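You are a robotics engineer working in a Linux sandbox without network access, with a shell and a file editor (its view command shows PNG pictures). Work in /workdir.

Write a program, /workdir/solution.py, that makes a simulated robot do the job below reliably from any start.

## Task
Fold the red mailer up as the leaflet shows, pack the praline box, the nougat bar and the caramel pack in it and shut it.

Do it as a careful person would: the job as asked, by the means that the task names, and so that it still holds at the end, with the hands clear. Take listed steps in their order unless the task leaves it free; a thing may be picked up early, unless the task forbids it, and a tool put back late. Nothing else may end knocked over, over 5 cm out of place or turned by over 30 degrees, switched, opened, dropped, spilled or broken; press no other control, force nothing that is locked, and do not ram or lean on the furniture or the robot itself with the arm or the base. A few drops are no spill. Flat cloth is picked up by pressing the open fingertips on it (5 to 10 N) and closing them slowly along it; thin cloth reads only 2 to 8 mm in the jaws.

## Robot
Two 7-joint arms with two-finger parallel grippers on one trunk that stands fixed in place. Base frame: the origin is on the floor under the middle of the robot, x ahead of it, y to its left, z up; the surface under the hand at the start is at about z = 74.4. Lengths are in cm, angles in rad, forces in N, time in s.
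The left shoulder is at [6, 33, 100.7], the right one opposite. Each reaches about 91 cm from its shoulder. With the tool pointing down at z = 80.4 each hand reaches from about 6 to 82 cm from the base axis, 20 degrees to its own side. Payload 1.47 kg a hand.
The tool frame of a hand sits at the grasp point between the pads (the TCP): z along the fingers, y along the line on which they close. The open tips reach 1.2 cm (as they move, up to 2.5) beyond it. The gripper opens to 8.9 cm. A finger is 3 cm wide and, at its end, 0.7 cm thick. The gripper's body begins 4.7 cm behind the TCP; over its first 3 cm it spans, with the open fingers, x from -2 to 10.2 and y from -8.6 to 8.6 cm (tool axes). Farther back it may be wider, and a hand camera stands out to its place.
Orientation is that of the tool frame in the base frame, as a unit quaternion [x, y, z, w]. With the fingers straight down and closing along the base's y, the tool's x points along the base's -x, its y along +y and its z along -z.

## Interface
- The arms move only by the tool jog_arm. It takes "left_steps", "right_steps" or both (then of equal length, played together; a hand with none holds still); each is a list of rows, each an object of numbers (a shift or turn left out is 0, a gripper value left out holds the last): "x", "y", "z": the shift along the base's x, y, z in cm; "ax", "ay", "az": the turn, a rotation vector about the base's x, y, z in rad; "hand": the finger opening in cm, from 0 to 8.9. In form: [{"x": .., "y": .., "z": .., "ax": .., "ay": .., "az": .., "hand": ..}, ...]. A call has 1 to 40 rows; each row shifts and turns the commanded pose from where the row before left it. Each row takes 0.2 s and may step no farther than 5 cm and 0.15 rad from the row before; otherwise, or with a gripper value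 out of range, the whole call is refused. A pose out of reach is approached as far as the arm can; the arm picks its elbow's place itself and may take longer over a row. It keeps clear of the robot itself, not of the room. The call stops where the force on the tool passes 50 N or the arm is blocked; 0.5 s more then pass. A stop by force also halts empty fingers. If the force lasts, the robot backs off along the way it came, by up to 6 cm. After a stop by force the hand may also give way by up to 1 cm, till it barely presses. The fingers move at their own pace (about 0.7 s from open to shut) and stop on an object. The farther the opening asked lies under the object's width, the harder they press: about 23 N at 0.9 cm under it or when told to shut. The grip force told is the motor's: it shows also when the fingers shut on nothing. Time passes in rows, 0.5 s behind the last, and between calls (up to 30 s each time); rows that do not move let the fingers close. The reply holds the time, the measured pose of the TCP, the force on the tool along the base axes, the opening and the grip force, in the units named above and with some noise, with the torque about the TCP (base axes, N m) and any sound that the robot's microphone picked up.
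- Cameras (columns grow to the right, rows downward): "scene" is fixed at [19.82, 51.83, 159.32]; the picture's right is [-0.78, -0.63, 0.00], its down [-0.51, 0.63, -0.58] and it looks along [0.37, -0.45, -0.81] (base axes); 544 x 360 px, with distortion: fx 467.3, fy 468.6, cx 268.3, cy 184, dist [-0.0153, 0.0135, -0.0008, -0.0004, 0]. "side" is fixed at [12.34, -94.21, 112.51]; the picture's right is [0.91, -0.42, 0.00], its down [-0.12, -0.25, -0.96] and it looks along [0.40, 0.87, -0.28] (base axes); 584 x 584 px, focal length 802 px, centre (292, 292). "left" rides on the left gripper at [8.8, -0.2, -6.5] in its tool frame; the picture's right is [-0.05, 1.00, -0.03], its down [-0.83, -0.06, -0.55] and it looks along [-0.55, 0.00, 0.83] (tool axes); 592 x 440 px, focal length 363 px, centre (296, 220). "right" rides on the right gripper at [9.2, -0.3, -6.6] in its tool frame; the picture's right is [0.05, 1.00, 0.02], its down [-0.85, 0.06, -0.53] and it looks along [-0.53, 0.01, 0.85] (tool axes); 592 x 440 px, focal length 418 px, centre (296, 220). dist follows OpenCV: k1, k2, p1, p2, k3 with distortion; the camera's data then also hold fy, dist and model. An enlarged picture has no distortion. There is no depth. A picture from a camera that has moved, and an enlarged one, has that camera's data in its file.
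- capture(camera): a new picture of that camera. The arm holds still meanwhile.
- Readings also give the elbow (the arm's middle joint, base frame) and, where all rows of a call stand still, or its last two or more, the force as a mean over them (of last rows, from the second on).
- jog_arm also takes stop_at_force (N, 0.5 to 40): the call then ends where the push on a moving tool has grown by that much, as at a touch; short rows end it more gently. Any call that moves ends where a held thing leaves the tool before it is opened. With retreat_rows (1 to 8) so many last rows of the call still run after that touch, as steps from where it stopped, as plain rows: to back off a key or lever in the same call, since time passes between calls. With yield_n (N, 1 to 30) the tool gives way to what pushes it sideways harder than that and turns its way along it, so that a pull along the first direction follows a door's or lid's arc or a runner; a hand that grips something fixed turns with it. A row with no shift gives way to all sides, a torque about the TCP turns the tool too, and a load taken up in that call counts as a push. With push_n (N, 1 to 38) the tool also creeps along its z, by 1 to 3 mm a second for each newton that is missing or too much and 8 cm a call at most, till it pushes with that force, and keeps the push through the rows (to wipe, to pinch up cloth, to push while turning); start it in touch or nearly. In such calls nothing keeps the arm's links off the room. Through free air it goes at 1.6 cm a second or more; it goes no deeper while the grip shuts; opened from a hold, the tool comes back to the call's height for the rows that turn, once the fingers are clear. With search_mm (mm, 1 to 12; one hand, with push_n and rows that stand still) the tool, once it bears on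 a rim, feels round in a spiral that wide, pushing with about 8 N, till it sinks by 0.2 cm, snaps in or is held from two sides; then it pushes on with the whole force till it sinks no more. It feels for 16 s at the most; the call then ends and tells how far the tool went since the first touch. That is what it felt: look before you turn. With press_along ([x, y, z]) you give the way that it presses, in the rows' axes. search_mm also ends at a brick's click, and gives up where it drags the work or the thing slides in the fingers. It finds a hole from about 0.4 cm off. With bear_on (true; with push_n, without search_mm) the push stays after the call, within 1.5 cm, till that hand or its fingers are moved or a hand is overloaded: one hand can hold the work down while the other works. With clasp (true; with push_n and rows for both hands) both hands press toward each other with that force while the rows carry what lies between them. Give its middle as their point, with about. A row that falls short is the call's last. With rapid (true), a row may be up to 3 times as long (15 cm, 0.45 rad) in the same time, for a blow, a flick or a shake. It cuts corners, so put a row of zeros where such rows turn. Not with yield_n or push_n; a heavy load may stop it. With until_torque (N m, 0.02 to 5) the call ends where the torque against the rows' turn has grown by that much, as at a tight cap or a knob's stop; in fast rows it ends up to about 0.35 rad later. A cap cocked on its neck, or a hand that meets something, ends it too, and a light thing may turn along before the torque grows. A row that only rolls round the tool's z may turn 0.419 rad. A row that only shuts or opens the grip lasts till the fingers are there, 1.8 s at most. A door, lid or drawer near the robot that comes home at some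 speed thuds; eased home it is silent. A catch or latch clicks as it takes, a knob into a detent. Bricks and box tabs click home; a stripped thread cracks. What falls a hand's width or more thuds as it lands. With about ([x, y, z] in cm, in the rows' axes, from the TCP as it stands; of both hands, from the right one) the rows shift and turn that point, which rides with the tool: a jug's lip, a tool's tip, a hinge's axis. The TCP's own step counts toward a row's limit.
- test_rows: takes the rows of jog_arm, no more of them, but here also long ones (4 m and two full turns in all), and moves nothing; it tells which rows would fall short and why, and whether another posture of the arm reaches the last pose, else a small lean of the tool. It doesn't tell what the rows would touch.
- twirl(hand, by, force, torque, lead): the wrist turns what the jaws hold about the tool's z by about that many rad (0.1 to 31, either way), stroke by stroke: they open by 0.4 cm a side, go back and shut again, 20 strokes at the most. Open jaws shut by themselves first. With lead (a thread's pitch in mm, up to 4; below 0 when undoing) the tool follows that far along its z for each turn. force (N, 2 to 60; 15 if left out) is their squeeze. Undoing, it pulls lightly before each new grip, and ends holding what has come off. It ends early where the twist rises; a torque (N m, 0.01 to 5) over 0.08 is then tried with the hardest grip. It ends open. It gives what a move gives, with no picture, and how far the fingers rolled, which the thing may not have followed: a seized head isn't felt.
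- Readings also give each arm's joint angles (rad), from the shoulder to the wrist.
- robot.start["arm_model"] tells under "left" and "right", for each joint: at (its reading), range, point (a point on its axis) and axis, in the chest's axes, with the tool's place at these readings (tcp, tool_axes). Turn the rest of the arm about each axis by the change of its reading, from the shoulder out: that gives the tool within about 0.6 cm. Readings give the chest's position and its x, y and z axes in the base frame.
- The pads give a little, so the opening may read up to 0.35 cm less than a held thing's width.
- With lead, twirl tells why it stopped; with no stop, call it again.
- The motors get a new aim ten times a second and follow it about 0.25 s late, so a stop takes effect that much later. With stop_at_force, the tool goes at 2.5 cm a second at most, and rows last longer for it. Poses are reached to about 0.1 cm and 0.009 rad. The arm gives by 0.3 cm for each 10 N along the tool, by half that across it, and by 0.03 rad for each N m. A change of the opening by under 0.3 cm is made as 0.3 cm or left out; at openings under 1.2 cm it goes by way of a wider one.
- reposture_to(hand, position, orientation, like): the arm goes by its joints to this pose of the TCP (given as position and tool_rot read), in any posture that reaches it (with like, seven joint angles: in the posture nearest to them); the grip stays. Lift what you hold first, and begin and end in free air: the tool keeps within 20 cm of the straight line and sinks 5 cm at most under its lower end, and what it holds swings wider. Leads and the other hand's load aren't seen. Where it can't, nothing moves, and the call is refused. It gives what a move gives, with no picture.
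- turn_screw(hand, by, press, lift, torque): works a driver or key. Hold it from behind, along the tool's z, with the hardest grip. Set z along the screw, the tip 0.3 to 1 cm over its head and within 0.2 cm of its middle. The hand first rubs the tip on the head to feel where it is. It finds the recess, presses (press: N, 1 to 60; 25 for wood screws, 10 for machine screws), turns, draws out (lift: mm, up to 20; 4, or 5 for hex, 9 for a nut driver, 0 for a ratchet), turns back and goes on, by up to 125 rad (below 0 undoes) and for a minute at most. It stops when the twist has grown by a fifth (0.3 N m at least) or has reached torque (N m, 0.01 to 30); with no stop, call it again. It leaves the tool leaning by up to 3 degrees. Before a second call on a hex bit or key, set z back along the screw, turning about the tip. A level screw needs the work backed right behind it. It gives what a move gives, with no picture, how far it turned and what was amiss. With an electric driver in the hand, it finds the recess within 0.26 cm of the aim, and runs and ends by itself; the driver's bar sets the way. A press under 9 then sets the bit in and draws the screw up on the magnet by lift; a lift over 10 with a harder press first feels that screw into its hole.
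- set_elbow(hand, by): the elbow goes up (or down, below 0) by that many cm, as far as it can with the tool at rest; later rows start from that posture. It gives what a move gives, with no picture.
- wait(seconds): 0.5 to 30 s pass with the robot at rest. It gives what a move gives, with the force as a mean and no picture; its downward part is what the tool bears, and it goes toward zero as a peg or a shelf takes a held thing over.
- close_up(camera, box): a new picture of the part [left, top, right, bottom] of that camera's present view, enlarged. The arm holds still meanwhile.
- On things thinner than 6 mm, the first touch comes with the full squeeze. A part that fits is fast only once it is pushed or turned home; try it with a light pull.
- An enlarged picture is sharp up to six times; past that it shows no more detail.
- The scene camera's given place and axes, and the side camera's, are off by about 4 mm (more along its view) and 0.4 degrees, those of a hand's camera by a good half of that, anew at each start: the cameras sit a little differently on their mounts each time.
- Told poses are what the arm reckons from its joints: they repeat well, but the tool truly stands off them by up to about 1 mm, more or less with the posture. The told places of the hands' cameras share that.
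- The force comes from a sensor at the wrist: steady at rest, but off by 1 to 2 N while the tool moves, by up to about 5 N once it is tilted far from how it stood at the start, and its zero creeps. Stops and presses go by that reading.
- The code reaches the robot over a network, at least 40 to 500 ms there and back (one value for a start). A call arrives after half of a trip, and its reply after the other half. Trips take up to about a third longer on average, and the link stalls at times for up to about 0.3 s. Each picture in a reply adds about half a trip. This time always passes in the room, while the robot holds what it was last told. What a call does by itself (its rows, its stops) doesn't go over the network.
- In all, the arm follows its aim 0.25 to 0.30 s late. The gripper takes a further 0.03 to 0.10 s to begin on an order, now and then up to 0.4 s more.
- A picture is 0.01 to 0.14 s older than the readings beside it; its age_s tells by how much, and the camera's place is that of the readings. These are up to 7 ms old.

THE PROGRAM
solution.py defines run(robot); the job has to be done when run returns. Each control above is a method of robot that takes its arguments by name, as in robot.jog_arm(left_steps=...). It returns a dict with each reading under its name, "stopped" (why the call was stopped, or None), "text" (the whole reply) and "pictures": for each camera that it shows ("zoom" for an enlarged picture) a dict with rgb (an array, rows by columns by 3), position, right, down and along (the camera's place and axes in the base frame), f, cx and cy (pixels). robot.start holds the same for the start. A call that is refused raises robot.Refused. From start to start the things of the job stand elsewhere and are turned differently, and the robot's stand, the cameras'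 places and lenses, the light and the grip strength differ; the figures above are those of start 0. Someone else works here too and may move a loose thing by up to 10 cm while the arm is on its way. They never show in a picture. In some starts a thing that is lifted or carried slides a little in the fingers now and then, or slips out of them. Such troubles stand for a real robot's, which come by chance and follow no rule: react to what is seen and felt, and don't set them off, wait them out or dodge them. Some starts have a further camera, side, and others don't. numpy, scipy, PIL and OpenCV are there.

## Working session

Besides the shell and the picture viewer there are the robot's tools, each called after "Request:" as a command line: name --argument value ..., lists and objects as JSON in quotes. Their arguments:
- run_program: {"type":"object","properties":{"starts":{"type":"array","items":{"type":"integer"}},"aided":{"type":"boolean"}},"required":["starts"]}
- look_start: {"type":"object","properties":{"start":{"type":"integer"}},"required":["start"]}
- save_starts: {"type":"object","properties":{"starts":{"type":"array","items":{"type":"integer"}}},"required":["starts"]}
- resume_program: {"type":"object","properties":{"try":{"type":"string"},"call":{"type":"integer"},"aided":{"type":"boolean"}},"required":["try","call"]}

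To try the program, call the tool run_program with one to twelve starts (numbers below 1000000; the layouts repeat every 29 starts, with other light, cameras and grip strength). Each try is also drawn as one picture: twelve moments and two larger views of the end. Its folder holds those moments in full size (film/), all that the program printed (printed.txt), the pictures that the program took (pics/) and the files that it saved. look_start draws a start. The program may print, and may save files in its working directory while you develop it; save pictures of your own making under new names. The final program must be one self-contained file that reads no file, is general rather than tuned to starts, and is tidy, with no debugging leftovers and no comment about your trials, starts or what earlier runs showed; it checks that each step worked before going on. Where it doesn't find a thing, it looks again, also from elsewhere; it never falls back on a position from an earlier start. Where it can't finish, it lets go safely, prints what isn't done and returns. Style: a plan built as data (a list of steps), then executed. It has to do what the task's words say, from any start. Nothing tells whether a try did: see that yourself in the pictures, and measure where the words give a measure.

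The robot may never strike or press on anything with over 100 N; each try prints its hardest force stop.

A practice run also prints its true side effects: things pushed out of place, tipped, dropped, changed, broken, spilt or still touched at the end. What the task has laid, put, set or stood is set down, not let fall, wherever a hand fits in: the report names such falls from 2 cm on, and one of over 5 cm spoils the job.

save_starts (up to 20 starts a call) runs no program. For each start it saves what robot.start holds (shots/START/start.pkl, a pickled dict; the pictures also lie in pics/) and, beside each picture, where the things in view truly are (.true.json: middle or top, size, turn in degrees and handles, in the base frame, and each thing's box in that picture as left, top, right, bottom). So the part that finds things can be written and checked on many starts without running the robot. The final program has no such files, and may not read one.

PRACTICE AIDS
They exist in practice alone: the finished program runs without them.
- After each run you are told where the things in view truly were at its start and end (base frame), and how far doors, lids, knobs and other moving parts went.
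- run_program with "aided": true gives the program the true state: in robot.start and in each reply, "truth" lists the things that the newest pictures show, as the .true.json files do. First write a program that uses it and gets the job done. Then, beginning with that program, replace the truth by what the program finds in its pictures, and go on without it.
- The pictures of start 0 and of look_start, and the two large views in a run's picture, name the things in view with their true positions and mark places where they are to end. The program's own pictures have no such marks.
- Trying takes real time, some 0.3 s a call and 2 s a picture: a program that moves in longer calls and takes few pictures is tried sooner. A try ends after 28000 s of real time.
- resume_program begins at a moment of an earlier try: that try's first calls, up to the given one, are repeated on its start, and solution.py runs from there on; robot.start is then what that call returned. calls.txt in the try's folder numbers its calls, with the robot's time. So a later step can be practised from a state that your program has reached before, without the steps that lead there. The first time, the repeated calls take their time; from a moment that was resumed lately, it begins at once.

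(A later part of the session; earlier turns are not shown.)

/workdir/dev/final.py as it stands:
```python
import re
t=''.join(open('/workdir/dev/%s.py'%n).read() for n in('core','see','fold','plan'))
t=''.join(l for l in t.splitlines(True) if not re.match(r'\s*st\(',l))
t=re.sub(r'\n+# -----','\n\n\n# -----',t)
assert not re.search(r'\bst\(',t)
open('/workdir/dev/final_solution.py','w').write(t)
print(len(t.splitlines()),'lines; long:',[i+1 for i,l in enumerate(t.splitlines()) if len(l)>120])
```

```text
truly, at the start (base frame, cm): red mailer middle [40.8, 0.4, 73.4], turned -62.0 degrees; praline box middle [36.6, -23.9, 74.1], turned -132.0 degrees; red mailer inside top [41.2, 0.6, 73.6], turned -62.0 degrees; nougat bar middle [55.0, -35.4, 74.0], turned -171.0 degrees; caramel pack middle [60.4, -23.7, 74.1], turned 43.0 degrees; red mailer back wall middle [49.1, 4.9, 73.4], turned to -0.0 degrees (shut 90.0, open 0.0); red mailer right back ear middle [54.5, -5.4, 73.4], turned to 0.0 degrees (shut 90.0, open 0.0); red mailer lid middle [57.2, 9.2, 73.4], turned to -0.0 degrees (shut 90.0, open 0.0); red mailer right lid wing middle [62.3, -0.2, 73.4], turned to 0.0 degrees (shut 90.0, open 0.0); red mailer left back ear middle [43.4, 15.0, 73.4], turned to 0.0 degrees (shut 90.0, open 0.0); red mailer right outer wall middle [46.9, -10.9, 73.4], turned to -0.0 degrees (shut 90.0, open 0.0); red mailer left lid wing middle [52.0, 18.7, 73.4], turned to 0.0 degrees (shut 90.0, open 0.0); red mailer left outer wall middle [34.7, 11.6, 73.4], turned to -0.0 degrees (shut 90.0, open 0.0); red mailer right wall top middle [48.8, -14.2, 73.4], turned to 0.0 degrees (shut 90.0, open 0.0); red mailer front wall middle [32.7, -4.1, 73.4], turned to 0.0 degrees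 (shut 90.0, open 0.0); red mailer tuck flap middle [64.9, 13.4, 73.4], turned to -0.0 degrees (shut 90.0, open 0.0)
truly, at the end (base frame, cm): red mailer middle [42.0, -0.6, 73.4], turned -72.0 degrees; praline box middle [42.0, -0.8, 74.4], turned -164.0 degrees; red mailer inside top [42.4, -0.5, 73.6], turned -72.0 degrees; nougat bar middle [39.9, -1.1, 76.0], turned 104.0 degrees; caramel pack middle [40.1, -1.2, 77.6], turned 104.0 degrees; red mailer left wall top middle [39.2, 8.0, 80.4], turned to 87.1 degrees (shut 90.0, open 0.0); red mailer right wall top middle [44.9, -9.2, 80.3], turned to 90.8 degrees (shut 90.0, open 0.0); red mailer left lid wing middle [39.5, 6.7, 78.4], turned to 100.0 degrees (shut 90.0, open 0.0); red mailer right lid wing middle [44.4, -8.0, 78.4], turned to 99.5 degrees (shut 90.0, open 0.0); red mailer left outer wall middle [39.1, 8.3, 76.9], turned to 89.6 degrees (shut 90.0, open 0.0); red mailer right outer wall middle [45.0, -9.5, 76.9], turned to 89.6 degrees (shut 90.0, open 0.0); red mailer left front ear middle [36.0, 6.9, 76.8], turned to 89.5 degrees (shut 90.0, open 0.0); red mailer right front ear middle [41.7, -10.2, 76.8], turned to 89.5 degrees (shut 90.0, open 0.0); red mailer left inner wall middle [39.3, 7.6, 77.0], turned to 92.3 degrees (shut 90.0, open 0.0); red mailer right inner wall middle [44.7, -8.8, 76.9], turned to 88.6 degrees (shut 90.0, open 0.0); red mailer left back ear middle [42.3, 9.0, 76.8], turned to 89.5 degrees (shut 90.0, open 0.0)
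truly, parts that move: red mailer back wall turns from 90 (shut) to 0 (open) degrees: -0 at the start, -0.1 to 132.1 on the way, 89.8 at the end; red mailer right back ear turns from 90 (shut) to 0 (open) degrees: 0 at the start, -4 to 153.7 on the way, 89.5 at the end; red mailer lid turns from 90 (shut) to 0 (open) degrees: -0 at the start, -8.6 to 84.2 on the way, 84.1 at the end; red mailer right lid wing turns from 90 (shut) to 0 (open) degrees: 0 at the start, -4.3 to 166.9 on the way, 99.5 at the end; red mailer left back ear turns from 90 (shut) to 0 (open) degrees: 0 at the start, 0 to 155.1 on the way, 89.5 at the end; red mailer right outer wall turns from 90 (shut) to 0 (open) degrees: -0 at the start, -6 to 90.5 on the way, 89.6 at the end; red mailer left lid wing turns from 90 (shut) to 0 (open) degrees: 0 at the start, 0 to 167.7 on the way, 100 at the end; red mailer left outer wall turns from 90 (shut) to 0 (open) degrees: -0 at the start, -0 to 90.4 on the way, 89.6 at the end
The mailer is folded, packed and shut.

start 113: the program ran to its end; ended at 1229 s after 603 calls; force stops 0; side effects: none; picture: runs/110_start113/film.png
truly, at the start (base frame, cm): red mailer middle [37.8, 12.7, 73.3], turned -49.0 degrees; praline box middle [26.7, -13.5, 73.9], turned -46.0 degrees; red mailer inside top [38.1, 13.0, 73.4], turned -49.0 degrees; nougat bar middle [41.2, -22.6, 73.9], turned 27.0 degrees; caramel pack middle [54.9, -28.8, 73.9], turned 57.0 degrees; red mailer back wall middle [44.9, 18.8, 73.3], turned to -0.0 degrees (shut 90.0, open 0.0); red mailer right back ear middle [52.3, 9.9, 73.3], turned to 0.0 degrees (shut 90.0, open 0.0); red mailer lid middle [51.8, 24.8, 73.3], turned to -0.0 degrees (shut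 90.0, open 0.0); red mailer left back ear middle [37.1, 27.5, 73.3], turned to 0.0 degrees (shut 90.0, open 0.0); red mailer right outer wall middle [46.1, 3.0, 73.3], turned to -0.0 degrees (shut 90.0, open 0.0); red mailer left outer wall middle [29.4, 22.4, 73.3], turned to -0.0 degrees (shut 90.0, open 0.0); red mailer right lid wing middle [58.9, 16.7, 73.3], turned to 0.0 degrees (shut 90.0, open 0.0); red mailer front wall middle [30.7, 6.6, 73.3], turned to 0.0 degrees (shut 90.0, open 0.0); red mailer right wall top middle [48.6, 0.1, 73.3], turned to 0.0 degrees (shut 90.0, open 0.0); red mailer left lid wing middle [44.8, 33.0, 73.3], turned to 0.0 degrees (shut 90.0, open 0.0); red mailer right front ear middle [38.4, -2.1, 73.3], turned to -0.0 degrees (shut 90.0, open 0.0)
truly, at the end (base frame, cm): red mailer middle [40.5, 11.6, 73.3], turned -84.0 degrees; praline box middle [40.9, 11.5, 74.2], turned 5.0 degrees; red mailer inside top [40.9, 11.7, 73.4], turned -84.0 degrees; nougat bar middle [39.5, 11.4, 75.8], turned 95.0 degrees; caramel pack middle [39.4, 11.3, 77.3], turned 95.0 degrees; red mailer left wall top middle [39.6, 20.6, 80.2], turned to 88.0 degrees (shut 90.0, open 0.0); red mailer right wall top middle [41.5, 2.7, 80.2], turned to 88.4 degrees (shut 90.0, open 0.0); red mailer left outer wall middle [39.6, 20.9, 76.7], turned to 89.6 degrees (shut 90.0, open 0.0); red mailer left lid wing middle [39.9, 19.3, 77.4], turned to 101.2 degrees (shut 90.0, open 0.0); red mailer right outer wall middle [41.5, 2.3, 76.7], turned to 89.6 degrees (shut 90.0, open 0.0); red mailer left inner wall middle [39.7, 20.2, 76.8], turned to 91.4 degrees (shut 90.0, open 0.0); red mailer left front ear middle [36.3, 20.3, 76.6], turned to 89.5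 degrees (shut 90.0, open 0.0); red mailer right front ear middle [38.2, 2.3, 76.6], turned to 89.5 degrees (shut 90.0, open 0.0); red mailer right lid wing middle [41.5, 4.0, 77.4], turned to 101.1 degrees (shut 90.0, open 0.0); red mailer right inner wall middle [41.4, 3.0, 76.8], turned to 91.0 degrees (shut 90.0, open 0.0); red mailer left back ear middle [42.8, 20.9, 76.5], turned to 89.5 degrees (shut 90.0, open 0.0)
truly, parts that move: red mailer back wall turns from 90 (shut) to 0 (open) degrees: -0 at the start, -0 to 132 on the way, 90.8 at the end; red mailer right back ear turns from 90 (shut) to 0 (open) degrees: 0 at the start, -3.5 to 153.9 on the way, 89.5 at the end; red mailer lid turns from 90 (shut) to 0 (open) degrees: -0 at the start, -10 to 91.5 on the way, 91.5 at the end; red mailer left back ear turns from 90 (shut) to 0 (open) degrees: 0 at the start, 0 to 155 on the way, 89.5 at the end; red mailer right outer wall turns from 90 (shut) to 0 (open) degrees: -0 at the start, -5 to 90.5 on the way, 89.6 at the end; red mailer left outer wall turns from 90 (shut) to 0 (open) degrees: -0 at the start, -0 to 90.5 on the way, 89.6 at the end; red mailer right lid wing turns from 90 (shut) to 0 (open) degrees: 0 at the start, -5.8 to 169.3 on the way, 101.1 at the end; red mailer front wall turns from 90 (shut) to 0 (open) degrees: 0 at the start, 0 to 132.4 on the way, 89.5 at the end
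The mailer is folded, packed and shut.

start 140: the program ran to its end; ended at 1115 s after 533 calls; force stops 0; side effects: none; picture: runs/110_start140/film.png
truly, at the start (base frame, cm): red mailer middle [38.0, 3.5, 73.9], turned -74.0 degrees; praline box middle [56.2, -14.0, 74.5], turned 167.0 degrees; red mailer inside top [38.4, 3.6, 74.0], turned -74.0 degrees; nougat bar middle [34.4, -21.8, 74.5], turned -41.0 degrees; caramel pack middle [60.4, -25.4, 74.5], turned -146.0 degrees; red mailer back wall middle [47.0, 6.2, 73.9], turned to -0.0 degrees (shut 90.0, open 0.0); red mailer left back ear middle [43.6, 17.3, 73.9], turned to 0.0 degrees (shut 90.0, open 0.0); red mailer lid middle [55.8, 8.7, 73.9], turned to -0.0 degrees (shut 90.0, open 0.0); red mailer left lid wing middle [52.8, 19.1, 73.9], turned to 0.0 degrees (shut 90.0, open 0.0); red mailer left outer wall middle [34.4, 15.8, 73.9], turned to -0.0 degrees (shut 90.0, open 0.0); red mailer left wall top middle [33.3, 19.5, 73.9], turned to 0.0 degrees (shut 90.0, open 0.0); red mailer right inner wall middle [43.6, -16.0, 73.9], turned to 0.0 degrees (shut 90.0, open 0.0); red mailer right back ear middle [50.1, -5.1, 73.9], turned to 0.0 degrees (shut 90.0, open 0.0); red mailer left inner wall middle [32.3, 23.0, 73.9], turned to 0.0 degrees (shut 90.0, open 0.0); red mailer right lid wing middle [58.8, -1.6, 73.9], turned to 0.0 degrees (shut 90.0, open 0.0); red mailer front wall middle [29.0, 0.9, 73.9], turned to 0.0 degrees (shut 90.0, open 0.0)
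truly, at the end (base frame, cm): red mailer middle [41.0, 1.4, 73.9], turned -79.0 degrees; praline box middle [41.3, 1.3, 74.8], turned 10.0 degrees; red mailer inside top [41.4, 1.5, 74.0], turned -79.0 degrees; nougat bar middle [40.0, 1.2, 76.3], turned -80.0 degrees; caramel pack middle [39.8, 1.0, 77.9], turned 100.0 degrees; red mailer left wall top middle [39.4, 10.3, 80.8], turned to 87.6 degrees (shut 90.0, open 0.0); red mailer right wall top middle [42.7, -7.5, 80.8], turned to 90.0 degrees (shut 90.0, open 0.0); red mailer left outer wall middle [39.3, 10.6, 77.3], turned to 89.6 degrees (shut 90.0, open 0.0); red mailer left lid wing middle [39.8, 9.0, 78.0], turned to 101.5 degrees (shut 90.0, open 0.0); red mailer right outer wall middle [42.7, -7.8, 77.3], turned to 89.6 degrees (shut 90.0, open 0.0); red mailer left inner wall middle [39.5, 9.9, 77.4], turned to 91.8 degrees (shut 90.0, open 0.0); red mailer right front ear middle [39.5, -8.0, 77.2], turned to 89.5 degrees (shut 90.0, open 0.0); red mailer left front ear middle [36.2, 9.7, 77.2], turned to 89.5 degrees (shut 90.0, open 0.0); red mailer right lid wing middle [42.6, -6.2, 78.0], turned to 100.1 degrees (shut 90.0, open 0.0); red mailer right inner wall middle [42.6, -7.1, 77.4], turned to 89.4 degrees (shut 90.0, open 0.0); red mailer left back ear middle [42.6, 10.9, 77.1], turned to 89.5 degrees (shut 90.0, open 0.0)
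truly, parts that move: red mailer back wall turns from 90 (shut) to 0 (open) degrees: -0 at the start, -0.1 to 131.9 on the way, 90.7 at the end; red mailer left back ear turns from 90 (shut) to 0 (open) degrees: 0 at the start, 0 to 155.2 on the way, 89.5 at the end; red mailer lid turns from 90 (shut) to 0 (open) degrees: -0 at the start, -10 to 91.5 on the way, 91.5 at the end; red mailer left lid wing turns from 90 (shut) to 0 (open) degrees: 0 at the start, 0 to 169.8 on the way, 101.5 at the end; red mailer left outer wall turns from 90 (shut) to 0 (open) degrees: -0 at the start, -0 to 90.4 on the way, 89.6 at the end; red mailer left wall top turns from 90 (shut) to 0 (open) degrees: 0 at the start, -3 to 89.5 on the way, 87.6 at the end; red mailer right inner wall turns from 90 (shut) to 0 (open) degrees: 0 at the start, 0 to 131.8 on the way, 89.4 at the end; red mailer right back ear turns from 90 (shut) to 0 (open) degrees: 0 at the start, -3.1 to 154.3 on the way, 89.5 at the end
The mailer is folded, packed and shut.

start 153: the program ran to its end; ended at 1185 s after 512 calls; force stops 0; side effects: none; picture: runs/110_start153/film.png
truly, at the start (base frame, cm): red mailer middle [51.7, 10.4, 74.6], turned -93.0 degrees; praline box middle [38.9, -9.1, 75.2], turned -106.0 degrees; red mailer inside top [52.1, 10.4, 74.7], turned -93.0 degrees; nougat bar middle [50.5, -26.7, 75.2], turned -151.0 degrees; caramel pack middle [65.0, -13.4, 75.3], turned 83.0 degrees; red mailer right inner wall middle [50.7, -9.9, 74.6], turned to 0.0 degrees (shut 90.0, open 0.0); red mailer right wall top middle [50.9, -6.2, 74.6], turned to 0.0 degrees (shut 90.0, open 0.0); red mailer left front ear middle [43.0, 22.4, 74.6], turned to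 -0.0 degrees (shut 90.0, open 0.0); red mailer front wall middle [42.3, 10.8, 74.6], turned to 0.0 degrees (shut 90.0, open 0.0); red mailer right back ear middle [60.3, -1.7, 74.6], turned to 0.0 degrees (shut 90.0, open 0.0); red mailer left outer wall middle [52.2, 23.2, 74.6], turned to -0.0 degrees (shut 90.0, open 0.0); red mailer right outer wall middle [51.1, -2.4, 74.6], turned to -0.0 degrees (shut 90.0, open 0.0); blue t-shirt middle [59.5, -53.4, 76.6], its own corners (two of the hem, then the upper outer ends) [[54.4, -55.7, 74.7], [59.9, -52.8, 74.6], [62.7, -59.5, 74.5], [55.1, -41.8, 74.6]], the middle of its top edge [64.0, -49.9, 74.6], 22% lying open; red mailer left wall top middle [52.4, 27.0, 74.6], turned to 0.0 degrees (shut 90.0, open 0.0); red mailer right lid wing middle [69.7, -1.2, 74.6], turned to 0.0 degrees (shut 90.0, open 0.0); red mailer left inner wall middle [52.6, 30.7, 74.6], turned to 0.0 degrees (shut 90.0, open 0.0)
truly, at the end (base frame, cm): red mailer middle [53.1, 10.1, 74.6], turned -87.0 degrees; praline box middle [53.3, 9.9, 75.5], turned -178.0 degrees; red mailer inside top [53.5, 10.1, 74.7], turned -87.0 degrees; nougat bar middle [51.8, 9.7, 77.1], turned 92.0 degrees; caramel pack middle [51.8, 9.9, 78.8], turned 92.0 degrees; red mailer left wall top middle [52.6, 19.1, 81.4], turned to 92.1 degrees (shut 90.0, open 0.0); red mailer right wall top middle [53.6, 1.1, 81.5], turned to 88.9 degrees (shut 90.0, open 0.0); red mailer left outer wall middle [52.6, 19.5, 78.0], turned to 89.6 degrees (shut 90.0, open 0.0); red mailer right outer wall middle [53.6, 0.8, 78.0], turned to 89.6 degrees (shut 90.0, open 0.0); red mailer left lid wing middle [52.8, 17.8, 78.7], turned to 101.6 degrees (shut 90.0, open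 0.0); red mailer right front ear middle [50.3, 0.9, 77.9], turned to 89.5 degrees (shut 90.0, open 0.0); red mailer right lid wing middle [53.7, 2.4, 78.7], turned to 100.4 degrees (shut 90.0, open 0.0); red mailer left front ear middle [49.3, 18.9, 77.9], turned to 89.5 degrees (shut 90.0, open 0.0); red mailer left inner wall middle [52.6, 18.7, 78.0], turned to 87.3 degrees (shut 90.0, open 0.0); red mailer right inner wall middle [53.6, 1.5, 78.1], turned to 90.5 degrees (shut 90.0, open 0.0); red mailer left back ear middle [55.8, 19.3, 77.8], turned to 89.5 degrees (shut 90.0, open 0.0)
truly, parts that move: red mailer right inner wall turns from 90 (shut) to 0 (open) degrees: 0 at the start, 0 to 129.5 on the way, 90.5 at the end; red mailer right wall top turns from 90 (shut) to 0 (open) degrees: 0 at the start, -3 to 91.1 on the way, 88.9 at the end; red mailer left front ear turns from 90 (shut) to 0 (open) degrees: -0 at the start, -1.9 to 156.6 on the way, 89.5 at the end; red mailer front wall turns from 90 (shut) to 0 (open) degrees: 0 at the start, 0 to 132.4 on the way, 89.5 at the end; red mailer right back ear turns from 90 (shut) to 0 (open) degrees: 0 at the start, -3.8 to 153.7 on the way, 89.5 at the end; red mailer left outer wall turns from 90 (shut) to 0 (open) degrees: -0 at the start, -0 to 90.5 on the way, 89.6 at the end; red mailer right outer wall turns from 90 (shut) to 0 (open) degrees: -0 at the start, -5.2 to 90.5 on the way, 89.6 at the end; red mailer left wall top turns from 90 (shut) to 0 (open) degrees: 0 at the start, -3.2 to 94 on the way, 92.1 at the end
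The mailer is folded, packed and shut.
```

View /workdir/runs/110_start110/film.png

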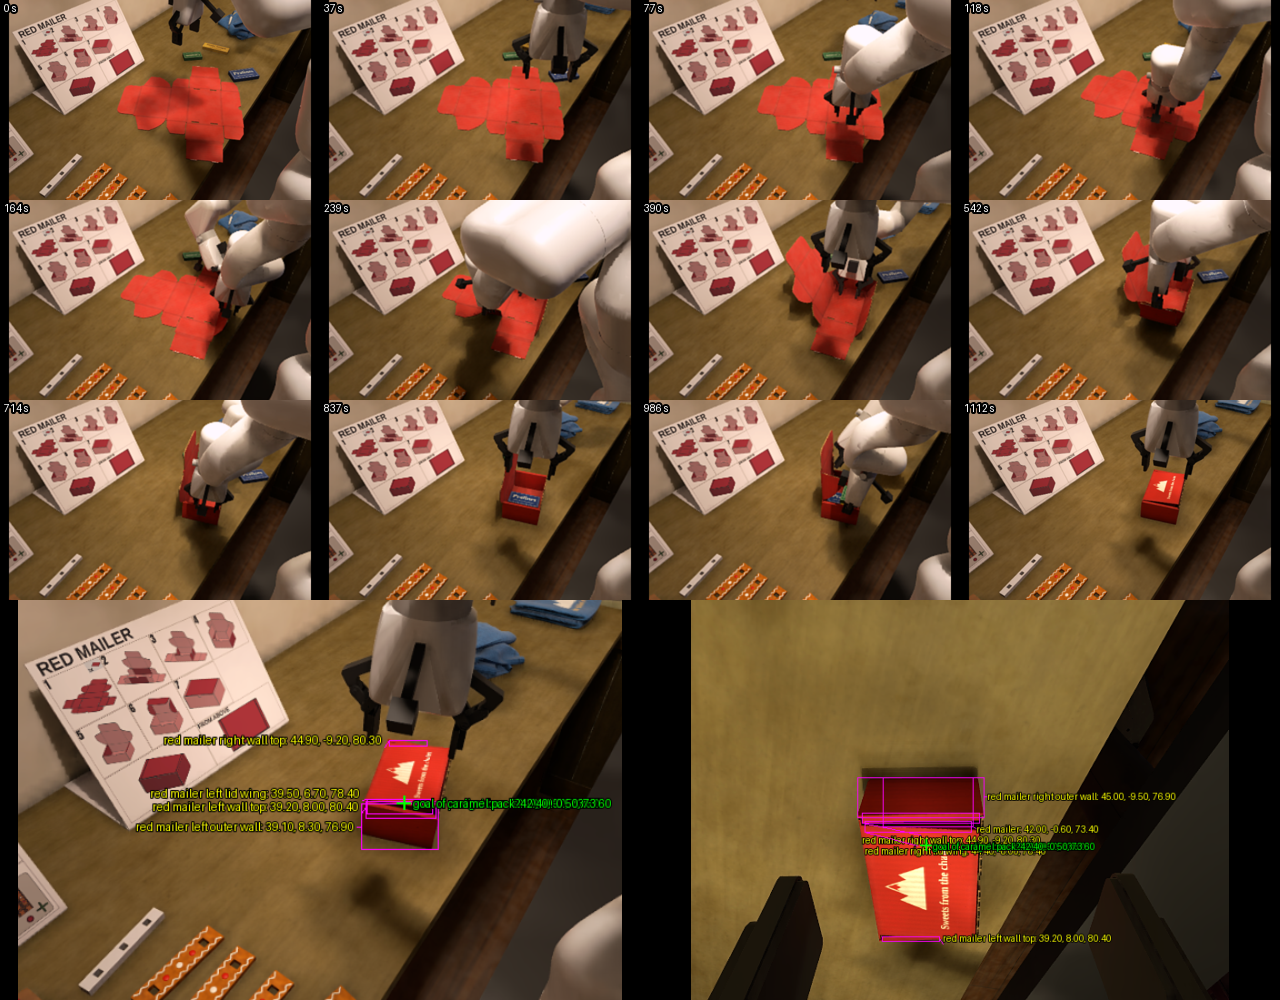

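```bash
cd /workdir && ls runs/110_start110 runs/110_start110/film && ls runs/110_start110/pics | tail -30 && cat runs/110_start110/printed.txt && tail -130 runs/110_start110/calls.txt | cut -c1-220
```

```text
runs/110_start110:
calls.txt
film
film.png
pics
printed.txt
solution.py

runs/110_start110/film:
00_0s.png
01_37s.png
02_77s.png
03_118s.png
04_164s.png
05_239s.png
06_390s.png
07_542s.png
08_714s.png
09_837s.png
10_986s.png
11_1112s.png
499_right.json
499_right.png
500_right.json
500_right.png
501_left.json
501_left.png
506_left.json
506_left.png
518_left.json
518_left.png
524_right.json
524_right.png
529_right.json
529_right.png
541_right.json
541_right.png
542_right.json
542_right.png
543_right.json
543_right.png
549_right.json
549_right.png
556_right.json
556_right.png
589_left.json
589_left.png
590_right.json
590_right.png
591_right.json
591_right.png
The mailer is folded, packed and shut.
405 839.3 s jog_arm
406 845.9 s jog_arm
407 846.0 s capture
408 846.1 s capture
409 847.1 s jog_arm
410 850.0 s jog_arm
411 850.8 s jog_arm
412 853.1 s jog_arm
413 854.6 s jog_arm
414 856.4 s jog_arm
415 858.0 s jog_arm
416 860.3 s reposture_to
417 862.3 s jog_arm
418 862.4 s capture
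419 862.7 s capture
420 862.8 s capture
421 863.0 s capture
422 865.6 s reposture_to
423 866.4 s jog_arm
424 866.5 s capture
425 868.1 s reposture_to
426 869.2 s jog_arm
427 871.1 s jog_arm
428 871.1 s capture
429 872.6 s jog_arm
430 876.4 s reposture_to
431 878.0 s jog_arm
432 881.9 s jog_arm
433 883.9 s jog_arm
434 889.9 s jog_arm
435 890.0 s capture
436 890.1 s capture
437 891.1 s jog_arm
438 893.4 s jog_arm
439 894.2 s jog_arm
440 897.2 s jog_arm
441 898.5 s jog_arm
442 900.3 s jog_arm
443 901.8 s jog_arm
444 904.0 s reposture_to
445 906.1 s jog_arm
446 906.2 s capture
447 906.4 s capture
448 906.5 s capture
449 911.9 s reposture_to
450 913.6 s jog_arm
451 915.6 s jog_arm
452 917.0 s jog_arm
453 917.1 s capture
454 919.1 s reposture_to
455 920.3 s jog_arm
456 922.1 s jog_arm
457 923.2 s jog_arm
458 931.0 s jog_arm
459 942.6 s wait
460 945.4 s jog_arm
461 946.9 s jog_arm
462 948.5 s reposture_to
463 950.0 s jog_arm
464 950.0 s capture
465 951.5 s jog_arm
466 952.5 s jog_arm
467 954.2 s jog_arm
468 959.4 s reposture_to
469 960.6 s jog_arm
470 960.7 s capture
471 966.6 s reposture_to
472 968.2 s jog_arm
473 970.2 s jog_arm
474 971.7 s jog_arm
475 971.7 s capture
476 974.1 s reposture_to
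477 975.3 s jog_arm
478 977.1 s jog_arm
479 978.2 s jog_arm
480 986.1 s jog_arm
481 997.6 s wait
482 1000.5 s jog_arm
483 1001.9 s jog_arm
484 1005.6 s reposture_to
485 1007.0 s jog_arm
486 1007.1 s capture
487 1007.2 s capture
488 1007.4 s capture
489 1008.7 s jog_arm
490 1009.7 s jog_arm
491 1011.4 s jog_arm
492 1017.0 s reposture_to
493 1018.4 s jog_arm
494 1018.5 s capture
495 1020.0 s reposture_to
496 1021.6 s jog_arm
497 1023.5 s jog_arm
498 1026.6 s jog_arm
499 1027.8 s jog_arm
500 1029.0 s jog_arm
501 1029.1 s capture
502 1031.9 s reposture_to
503 1033.3 s jog_arm
504 1035.2 s jog_arm
505 1048.2 s jog_arm
506 1050.0 s jog_arm
507 1051.4 s jog_arm
508 1052.6 s jog_arm
509 1061.2 s jog_arm
510 1067.7 s jog_arm
511 1070.1 s jog_arm
512 1071.4 s jog_arm
513 1072.6 s jog_arm
514 1073.7 s jog_arm
515 1075.3 s jog_arm
516 1076.5 s reposture_to
517 1077.8 s jog_arm
518 1079.6 s jog_arm
519 1081.4 s jog_arm
520 1083.3 s jog_arm
521 1085.1 s jog_arm
522 1087.8 s jog_arm
523 1089.4 s jog_arm
524 1091.8 s reposture_to
525 1093.2 s jog_arm
526 1095.0 s jog_arm
527 1096.5 s jog_arm
528 1107.1 s wait
529 1108.7 s jog_arm
530 1110.3 s reposture_to
531 1111.7 s jog_arm
532 1111.8 s capture
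533 1112.0 s capture
534 1112.2 s capture
```

```bash
cd /workdir && wc -l dev/core.py dev/see.py dev/fold.py dev/plan.py dev/stub.py dev/final.py && grep -n "^def \|^class \|^    def " solution.py
```

```text
  405 dev/core.py
  217 dev/see.py
  766 dev/fold.py
   60 dev/plan.py
   73 dev/stub.py
    7 dev/final.py
 1528 total
38:class Trouble(Exception):
42:def require(condition, complaint):
49:def vec(*v):
53:def unit(v):
57:def sin(deg):
61:def cos(deg):
65:def heading(deg):
69:def bearing(v):
73:def turn(axis, deg):
77:def on_arc(hinge, out, radius, angle):
81:def swung(pose, hinge, axis, angle):
87:def facing(camera, u=0.0, v=0.0):
96:def leaning(camera, lean):
101:def tip_reach(opening):
106:def tips_at(point, axes, opening):
111:def pad_offset(axes, opening, side):
117:def pad_at(point, axes, opening, side):
121:def lifted(pose, height):
125:def backed(pose, distance=5):
129:def spread(path, step):
140:class Frame:
143:    def __init__(self, origin, yaw):
146:    def to_base(self, points):
149:    def from_base(self, points):
152:    def poses_to_base(self, poses):
155:    def poses_from(self, other, poses):
158:    def moved(self, u, v, yaw, w=0.0):
161:    def distance(self, other):
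170:class Chain:
175:    def __init__(self, model, chest):
183:    def forward(self, q):
192:    def solve(self, q, pose, rounds, damping, firm=False):
216:    def leeway(self, q, poses, firm):
224:    def posture(self, poses, firm):
235:class Arms:
238:    def __init__(self, robot, frame):
244:    def measured(self, h):
248:    def place(self, h):
251:    def width(self, h):
254:    def force(self, h):
257:    def shoulder(self, h):
260:    def shifted(self, h, by=(0, 0, 0), opening=None):
265:    def rows(self, h, poses):
276:    def parted(self, why):
280:    def move_both(self, paths, step=3.0, slack=0.6, resume=True, **options):
309:    def move(self, h, path, step=3.0, **options):
312:    def touch(self, h, by, force=3.0, step=0.1):
316:    def grip(self, h, opening):
320:    def push(self, h, pose, force, rows=5, stay=False):
323:    def bear_down(self, h, force):
330:    def lean_in(self, h, force):
336:    def wait(self, seconds):
339:    def aloft(self, h, pose):
348:    def way_down(self, h, pose):
351:    def posture(self, h, stroke, firm=False):
355:    def leeway(self, strokes, floor=-np.inf):
363:    def easiest(self, ways, strokes, enough=EASY):
371:    def rise(self, h):
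375:    def descend(self, h, pose, force=10):
378:    def cross_to(self, h, pose, joints):
396:    def travel(self, h, *stroke, firm=False, force=10):
408:def traced(*corners):
415:def on_side(h, edges):
430:def fixed_edges(raised, h):
439:class View:
442:    def __init__(self, picture, mount, table=None):
449:    def project(self, points):
453:    def across(self, edges, offsets):
460:    def contrast(self, edges):
465:    def surroundings(self, edges):
471:    def borders(self, edges, reach):
481:def sample(image, pixels):
486:def search(view, edges, frame, reach, turns):
495:def fit(views, edges, frame, mounts=(), height_doubt=0.0):
499:    def adopt(values):
505:    def misses(values):
510:    def costs(values):
526:def wrapping(view, sweet, margin=1.0):
536:def wrapping_at_box(view, sweet):
543:def grid(first, second, height, step):
547:def top_face(corners, eye):
559:def outlines(mask):
569:def spot_sweet(view, frame, sweet, slack, margin):
585:def slippage(view, sweet, length, middle, along):
593:class Job(Arms):
596:    def __init__(self, robot):
601:    def view(self, h):
604:    def look(self, h, share=0.6):
612:    def covered(self, view, mask, points):
616:    def sees_card(self, h, points):
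623:def standby(h, u=-2):
628:def hover(job, h, point, height):
630:    def pose(roll):
637:def let_go(job, h, opening):
642:def release(job, h):
647:def park(job, h):
654:def press_on(job, h, point, lean, opening, force):
660:def hold_base(job, h):
664:def hold_floor(job, h):
668:def hold_rim(job, h):
672:def hold_beside_lid(job, h):
677:def side_grip(h):
681:def hold_wall(job, h, *then):
687:def look_round(job, h):
695:def locate(job, h):
708:def hold(job, h, how):
723:def feel_card(job, h, axes):
732:def spot_blank(job):
746:def find_blank(job):
763:def second_side_strokes(job, frame):
769:def folding_strokes(job, frame):
776:def extent(frame):
782:def other_places(frame):
793:def dragged(pose, frame, goal):
800:def drag_strokes(job, frame, goal):
805:def drag(job, goal):
818:def turn_blank(job):
835:def place_blank(job):
848:def lift_edge(job, h, hinge, length, push, lean):
852:    def at(radius, angle=0.0, up=0.0):
872:def flap_grip(h, hinge, radius, lean):
877:def flap_stroke(h, hinge, length, lift):
883:def take_flap(job, h, hinge, length, push, lift):
901:def has_card(job, h):
907:def ear_hinge(h, end):
911:def with_wall(pose, end, angle):
915:def wall_grip(h, end, angle, opening=0):
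925:def wall_ways(end):
931:def wall_lift(end, h, lean, top):
936:def wall_strokes(end, h, lean, top):
942:def raise_wall(job, end):
967:def behind_flap(h, end, hinge, radius, angle, axes):
975:def ear_pose(h, end, angle, wide=0):
982:def wing_pose(h, angle, wide=0):
987:def sweep_stroke(pose_at, first, last):
993:def ear_stroke(h, end):
997:def wing_stroke(h):
1001:def sweep(job, h, stroke):
1010:def fold_ear(job, h, end):
1017:def fold_wing(job, h):
1026:def side_lift(h):
1030:    def at(angle):
1037:def side_stroke(h):
1041:def rolling_leeway(job, shift):
1047:def raise_side(job, h, how):
1065:def hold_ears(job, h):
1081:def roll_stroke(h):
1086:    def at(t):
1094:def second_roll_stroke(h):
1101:def rocked(h, pose, angle):
1105:def roll_and_rock(h):
1110:def rock(job, h, angle):
1116:def press_home(job, h):
1131:def is_rolled(job, h):
1140:def roll_side(job, h, how):
1160:def closing_strokes(job, frame):
1169:def place_box(job, h):
1183:def nudge(job, h, shift):
1189:def look_for(job, h, sweet, spot, height, slack):
1196:def find_sweet(job, h, sweet):
1207:def sweet_within_reach(job, h, sweet):
1219:def carry_stroke(middle, axis, width, along, goal, way):
1234:def set_down(job, h, pose, width):
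1242:def packed_at(job, h, sweet, goal):
1252:def pack(job, sweet, along, goal, leans):
1284:def tidy_pile(job, h, sweet, goal):
1298:def hook(h, u, w, lean=-8, v=2.8):
1304:def lid_strokes(h):
1313:def on_lid(h, angle):
1317:def shut_lid(job, h):
1319:    def press(first, last):
1379:def stand_back(job):
1390:def attempt(job, what, step, arguments):
1401:def run(robot):
```

```bash
cd /workdir && sed -n 1,36p solution.py && sed -n 1150,1407p solution.py
```

```text
"""Folds the red mailer up, packs the three sweets in it and shuts it.

Places are given in the mailer's frame, in cm and degrees: the origin is on the table under the middle of the
base, u points to the lid, v to the left and w up. A pose is the TCP's place, the tool's axes and the opening.
"""
import itertools
import re
from collections import namedtuple
from contextlib import suppress
from functools import partial

import cv2
import numpy as np
from scipy import ndimage
from scipy.optimize import least_squares
from scipy.spatial.transform import Rotation as Rot

U, V, W = np.eye(3)
LEFT, RIGHT = 1, -1
BACK, FRONT = 1, -1
NAME = {LEFT: "left", RIGHT: "right"}
CARD = 0.3
RIM = 7.05
LID_CREASE = np.array([5.9, 0, RIM])
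WIDE = 8.6
CRUISE = 31
REACH = 74
EASY = 0.3
TRIES = 4
ASKEW = 52
SWEET_HEIGHT = 1.6
RED = 0.62
MOUNT_DOUBT = (0.25, 0.25, 0.4, 0.004, 0.004, 0.004)

Sweet = namedtuple("Sweet", "colour length width")

        job.move(h, stroke, 1)
        press_home(job, h)
        require(is_rolled(job, h), "the side wall springs open again")
    if job.clicks == heard:
        hold_rim(job, h)
        job.lean_in(h, 38)


# ---------------------------------------------------------------- packing

def closing_strokes(job, frame):
    """The strokes of packing and shutting that ask most of the arms, were the box to stand there."""
    strokes = [(RIGHT, sum(lid_strokes(RIGHT), [])), (RIGHT, [(3 * W, leaning(-U, 12), 0)]),
               (LEFT, [on_lid(LEFT, 35), on_lid(LEFT, 90)])]
    for h in NAME:
        strokes += [(h, wing_stroke(h)), (h, [side_grip(h)])]
    return [(h, job.frame.poses_from(frame, stroke)) for h, stroke in strokes]


def place_box(job, h):
    """Slides the box by a side wall, within the patch that the blank lay on, if the arms need that for the rest."""
    locate(job, -h)
    places = itertools.starmap(job.frame.moved, itertools.product((0, -3, -6, 3), (0, -4, -8), (0, -10, -20, 10)))
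    goal = job.easiest(sorted(places, key=job.frame.distance), partial(closing_strokes, job), 0.2)
    if job.frame.distance(goal) > 0:
        grasp = job.frame.poses_from(goal, [side_grip(h)])[0]
        hold_wall(job, h, grasp)
        job.move(h, [(*grasp[:2], 0)], 0.7)
        job.frame = goal
        let_go(job, h, 3)
        require(locate(job, -h) < 2, "the box did not come along")


def nudge(job, h, shift):
    """Slides the sweet that lies under the fingertips."""
    require(job.touch(h, -4 * W, 1.5), "the sweet is not under the finger")
    job.move(h, [job.shifted(h, share * shift - 0.15 * W) for share in (0, 0, 1)], 0.4, stop_at_force=12)


def look_for(job, h, sweet, spot, height, slack):
    """Looks down on the spot, from higher up where the hand would else be too near the standing lid."""
    hover(job, h, spot, height if abs(spot[1]) > 19 else max(height, 40))
    view = job.view(h)
    return spot_sweet(view, job.frame, sweet, slack, 0.6) or spot_sweet(view, job.frame, sweet, slack, 1.1)


def find_sweet(job, h, sweet):
    """Looks the table over, then measures the sweet from close above; other spots get round any glare."""
    for spot in ((0, -32), (12, -20), (-12, -40), (12, -44), (-10, -18), (6, -4)):
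        if rough := look_for(job, h, sweet, job.frame.from_base(WORKPLACE.to_base((*spot, 0))), 55, 1):
            inward = heading(bearing(job.shoulder(h) - rough[0]))
            for aside in (0 * U, 9 * inward, 9 * np.cross(W, inward), -9 * np.cross(W, inward)):
                if top := look_for(job, h, sweet, rough[0] + aside, 30, 0.35):
                    return top
    raise Trouble("it is not to be seen")


def sweet_within_reach(job, h, sweet):
    """Finds the sweet; if it lies too far off to be picked up, a fingertip first draws it nearer."""
    for _ in range(4):
        middle, *rest = find_sweet(job, h, sweet)
        inward = (job.shoulder(h) - middle) * (1, 1, 0)
        if np.linalg.norm(inward) < REACH:
            return middle, *rest
        job.travel(h, tips_at(middle + 4 * W, leaning(unit(inward), 20), 0))
        nudge(job, h, inward - (REACH - 3) * unit(inward))
    raise Trouble("it stays out of reach")


def carry_stroke(middle, axis, width, along, goal, way):
    """From the grasp low over the table, turning clear of the box, then over the rim and down to the goal."""
    turning, lean, longer, sign = way
    axes = leaning(sign * axis, lean)
    grasp = tips_at(middle + (0.5 + 1.25 * abs(sin(lean))) * W, axes, width)[0]
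    angle = (bearing(along) - bearing(sign * axis) + 180) % 360 - 180
    angle -= longer * 360 * np.sign(angle)
    clear = vec(grasp[0] if turning is None else turning, np.clip(grasp[1], -40, -29), 6.5)
    place = goal + turn(W, angle) @ (grasp - middle)
    return ([(point, axes, None) for point in (grasp, vec(*grasp[:2], 6.5))]
            + [(clear, turn(W, t) @ axes, None) for t in np.linspace(0, angle, 4)]
            + [(point, leaning(along, lean), None) for point in
               (vec(place[0], -23, 6.5), vec(place[0], -19, 11.5), vec(*place[:2], 11.5), place)])


def set_down(job, h, pose, width):
    job.descend(h, (pose[0] + 0.9 * W, *pose[1:]))
    job.carrying = False
    require(job.touch(h, -(pose[0][2] - 0.5) * W, 2), "it does not come to rest")
    job.grip(h, width + 0.7)
    job.move(h, [job.shifted(h, 9 * W)], 1.5)


def packed_at(job, h, sweet, goal):
    """Where the sweet lies in the box, taking it to lie crosswise, or None if it does not show there."""
    locate(job, h)
    view, layer = job.view(h), grid((-5, 4), (-6, 8.5), goal[2] + SWEET_HEIGHT, 0.2)
    top = layer[job.covered(view, wrapping_at_box(view, sweet), layer)]
    if len(top) < 450:
        return None
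    return np.median(top[:, 0]), h * (np.percentile(h * top[:, 1], 2) + sweet.length / 2)


def pack(job, sweet, along, goal, leans):
    """Lays a sweet on the pile in the box, lengthwise along the given way; if it sits badly, it is put back."""
    h = RIGHT
    park(job, -h)
    if packed_at(job, h, sweet, goal):
        return
    middle, axis, length, width = sweet_within_reach(job, h, sweet)
    axis = axis * np.sign(axis @ middle)
    stroke = partial(carry_stroke, middle, axis, width, along, goal)
    signs = [sign for sign in (1, -1) if sign > 0 or np.any(np.abs(middle - 11 * axis)[:2] > (11, 18))]
    way = job.easiest(itertools.product((None, 8, 18), leans, (0, 1), signs), lambda way: [(h, stroke(way))])
    pick, *carry, put = stroke(way)
    job.travel(h, (*pick[:2], width + 1.8), *carry, put, force=6)
    held = job.grip(h, width - 0.7)
    require(abs(held - width) < 0.5, "it is not between the fingers")
    job.carrying = True
    job.move(h, carry)
    under = job.frame.to_base(goal + carry[-1][0] - put[0])
    slid = slippage(job.view(h), sweet, length, under, job.frame.axes @ along)
    known = job.frame
    if job.look(-h) and job.frame.distance(known) < 0.6:
        job.frame = known
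    shift = -slid * along * (abs(slid) > 0.3)
    job.move(h, [(carry[-1][0] + shift, *put[1:])])
    if abs(slid) > 1.6 or job.move(h, [(put[0] + shift + 1.2 * W, *put[1:])], 0.5, stop_at_force=5):
        job.move(h, carry[::-1])
        set_down(job, h, pick, width)
        raise Trouble("it does not go into the box")
    set_down(job, h, (put[0] + shift, *put[1:]), width)
    require(packed_at(job, h, sweet, goal), "it is not in the box")


def tidy_pile(job, h, sweet, goal):
    """Draws the top sweet back with a fingertip if it has got into the way of a wing."""
    for _ in range(3):
        u, v = packed_at(job, h, sweet, goal) or goal[:2]
        if abs(v) < 2:
            return
        park(job, -h)
        job.travel(h, tips_at((u, np.clip(v, -2, 2), RIM), facing(-U, u=-10), 0))
        nudge(job, h, -v * V)
    raise Trouble("the top sweet stays in the way of a wing")


# ---------------------------------------------------------------- the lid

def hook(h, u, w, lean=-8, v=2.8):
    """The shut fingers with the corner of their tips that faces the lid at this place."""
    axes = facing(U, lean, np.interp(w, (9, 20), (10, 35)) * h)
    return tips_at(vec(u, v * h, w) - 1.4 * axes[:, 0], axes, 0)


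def lid_strokes(h):
    """Laying the lid down, close to the holding hand; then bending the tuck and lifting it over the front rim."""
    arc = [on_arc(LID_CREASE + vec(2.8, 0, 0.6), U, *at)[::2] for at in np.linspace((15.5, 85), (16.3, 140), 7)]
    lay = [(*at, -8, -4) for at in ((11, 26), (11, 22.7), *arc, (-6.5, 15.7))] + [(-8.2, 9.3, -8, 0)]
    bend = ((-9.5, 5.6, -8, 0), (-9.5, 1.3, -4, 0), (-8, 1.4, 0, 0), (-6.9, 2.4, 0, 0), (-6.8, 5, 4, 1.4),
            (-6.6, 8, 7), (-4.7, 8, 6))
    return [hook(h, *at) for at in lay], [hook(h, *at) for at in bend]


def on_lid(h, angle):
    return tips_at(on_arc(LID_CREASE, U, 7, 90 + angle) + vec(0.7, 4.5 * h, 0.65), facing(h * V, v=25 * h), 0)


def shut_lid(job, h):
    """One hand guides the tuck in behind the front wall, like a shoehorn, while the other presses the lid down."""
    def press(first, last):
        arc = [on_lid(-h, t) for t in np.linspace(first, last, 6)]
        require(not job.move(-h, arc, 0.5, stop_at_force=15), "the lid sticks")

    hold(job, -h, hold_beside_lid)
    lay, bend = lid_strokes(h)
    job.travel(h, *lay, *bend)
    require(not job.move(h, lay, 1.5, stop_at_force=7), "a wing catches on the rim")
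    job.push(-h, swung(job.shifted(-h), vec(0, -9.45 * h, RIM), -h * U, 14), 9, stay=True)
    job.bear_down(-h, 30)
    require(job.force(-h)[2] > 20, "the box slid out from under the holding hand")
    idle = job.force(h)
    require(not job.move(h, bend, 0.3, stop_at_force=25), "the tuck does not bend")
    require((idle - job.force(h))[0] < 5.5, "the tuck has not come over the rim")
    require(job.touch(h, -1.5 * W), "the front wall is not under the finger")
    job.bear_down(h, 15)
    del job.holds[-h]
    job.travel(-h, on_lid(-h, 35), on_lid(-h, 90))
    press(35, 50)
    job.push(h, swung(job.shifted(h), vec(-5.9, 0, RIM), V, -10), 15, stay=True)
    press(50, 69)
    job.move(h, [job.shifted(h, vec(0, 0, 1.2)), job.shifted(h, vec(-3, 0, 3))], 0.5)
    park(job, h)
    press(69, 86)
    job.touch(-h, -1.3 * W, 7)
    job.wait(10)
    park(job, -h)
    for hand in NAME:
        require(job.look(hand, 0.8), "the tuck is not inside")
    require(not job.sees_card(h, grid((-5, -1), (10.2, 10.8), RIM, 0.2) * (1, -h, 1)), "the lid gapes")


# ---------------------------------------------------------------- the plan

PRALINES, NOUGAT, CARAMELS = Sweet("blue", 10, 5.4), Sweet("yellow", 11, 3.45), Sweet("green", 8.6, 4.65)
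PLAN = [
    ("turn the flat mailer's front to the robot", turn_blank, ()),
    ("measure its place", find_blank, ()),
    ("bring it within reach", place_blank, ()),
    ("raise the front wall", raise_wall, (FRONT,)),
    ("raise the back wall", raise_wall, (BACK,)),
    ("fold the right back ear in", fold_ear, (RIGHT, BACK)),
    ("fold the right front ear in", fold_ear, (RIGHT, FRONT)),
    ("fold the left back ear in", fold_ear, (LEFT, BACK)),
    ("fold the left front ear in", fold_ear, (LEFT, FRONT)),
    ("raise the left side wall", raise_side, (LEFT, hold_base)),
    ("roll the left inner wall in", roll_side, (LEFT, hold_ears)),
    ("raise the right side wall", raise_side, (RIGHT, hold_floor)),
    ("roll the right inner wall in", roll_side, (RIGHT, hold_rim)),
    ("bring the box within reach", place_box, (LEFT,)),
    ("pack the praline box", pack, (PRALINES, -U, vec(0.25, 0, 0.3), (12,))),
    ("pack the nougat bar", pack, (NOUGAT, -V, vec(-1.1, 0, 1.9), (0, 10, -10, 20, -20))),
    ("pack the caramel pack", pack, (CARAMELS, -V, vec(-1.1, 0, 3.5), (0, 10, -10, 20, -20))),
    ("fold the left wing in", fold_wing, (LEFT,)),
    ("fold the right wing in", fold_wing, (RIGHT,)),
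    ("clear the way for the wings", tidy_pile, (RIGHT, CARAMELS, vec(-1.1, 0, 3.5))),
    ("shut the lid", shut_lid, (RIGHT,)),
]


def stand_back(job):
    """Lets go of whatever is held and takes both hands out of the way."""
    job.carrying, job.holds = False, {}
    for h in sorted(NAME, key=lambda h: -job.place(h)[2]):
        for action in (release, park):
            try:
                action(job, h)
            except (Trouble, job.robot.Refused) as trouble:
                print(f"The {NAME[h]} hand could not stand back: {trouble}")


def attempt(job, what, step, arguments):
    for _ in range(TRIES):
        try:
            step(job, *arguments)
            return True
        except (Trouble, job.robot.Refused) as trouble:
            print(f"Could not {what}: {trouble}")
            stand_back(job)
    return False


def run(robot):
    job = Job(robot)
    for done, step in enumerate(PLAN):
        if not attempt(job, *step):
            print("Not done:", "; ".join(what for what, _, _ in PLAN[done:]))
            return
    print("The mailer is folded, packed and shut.")
```

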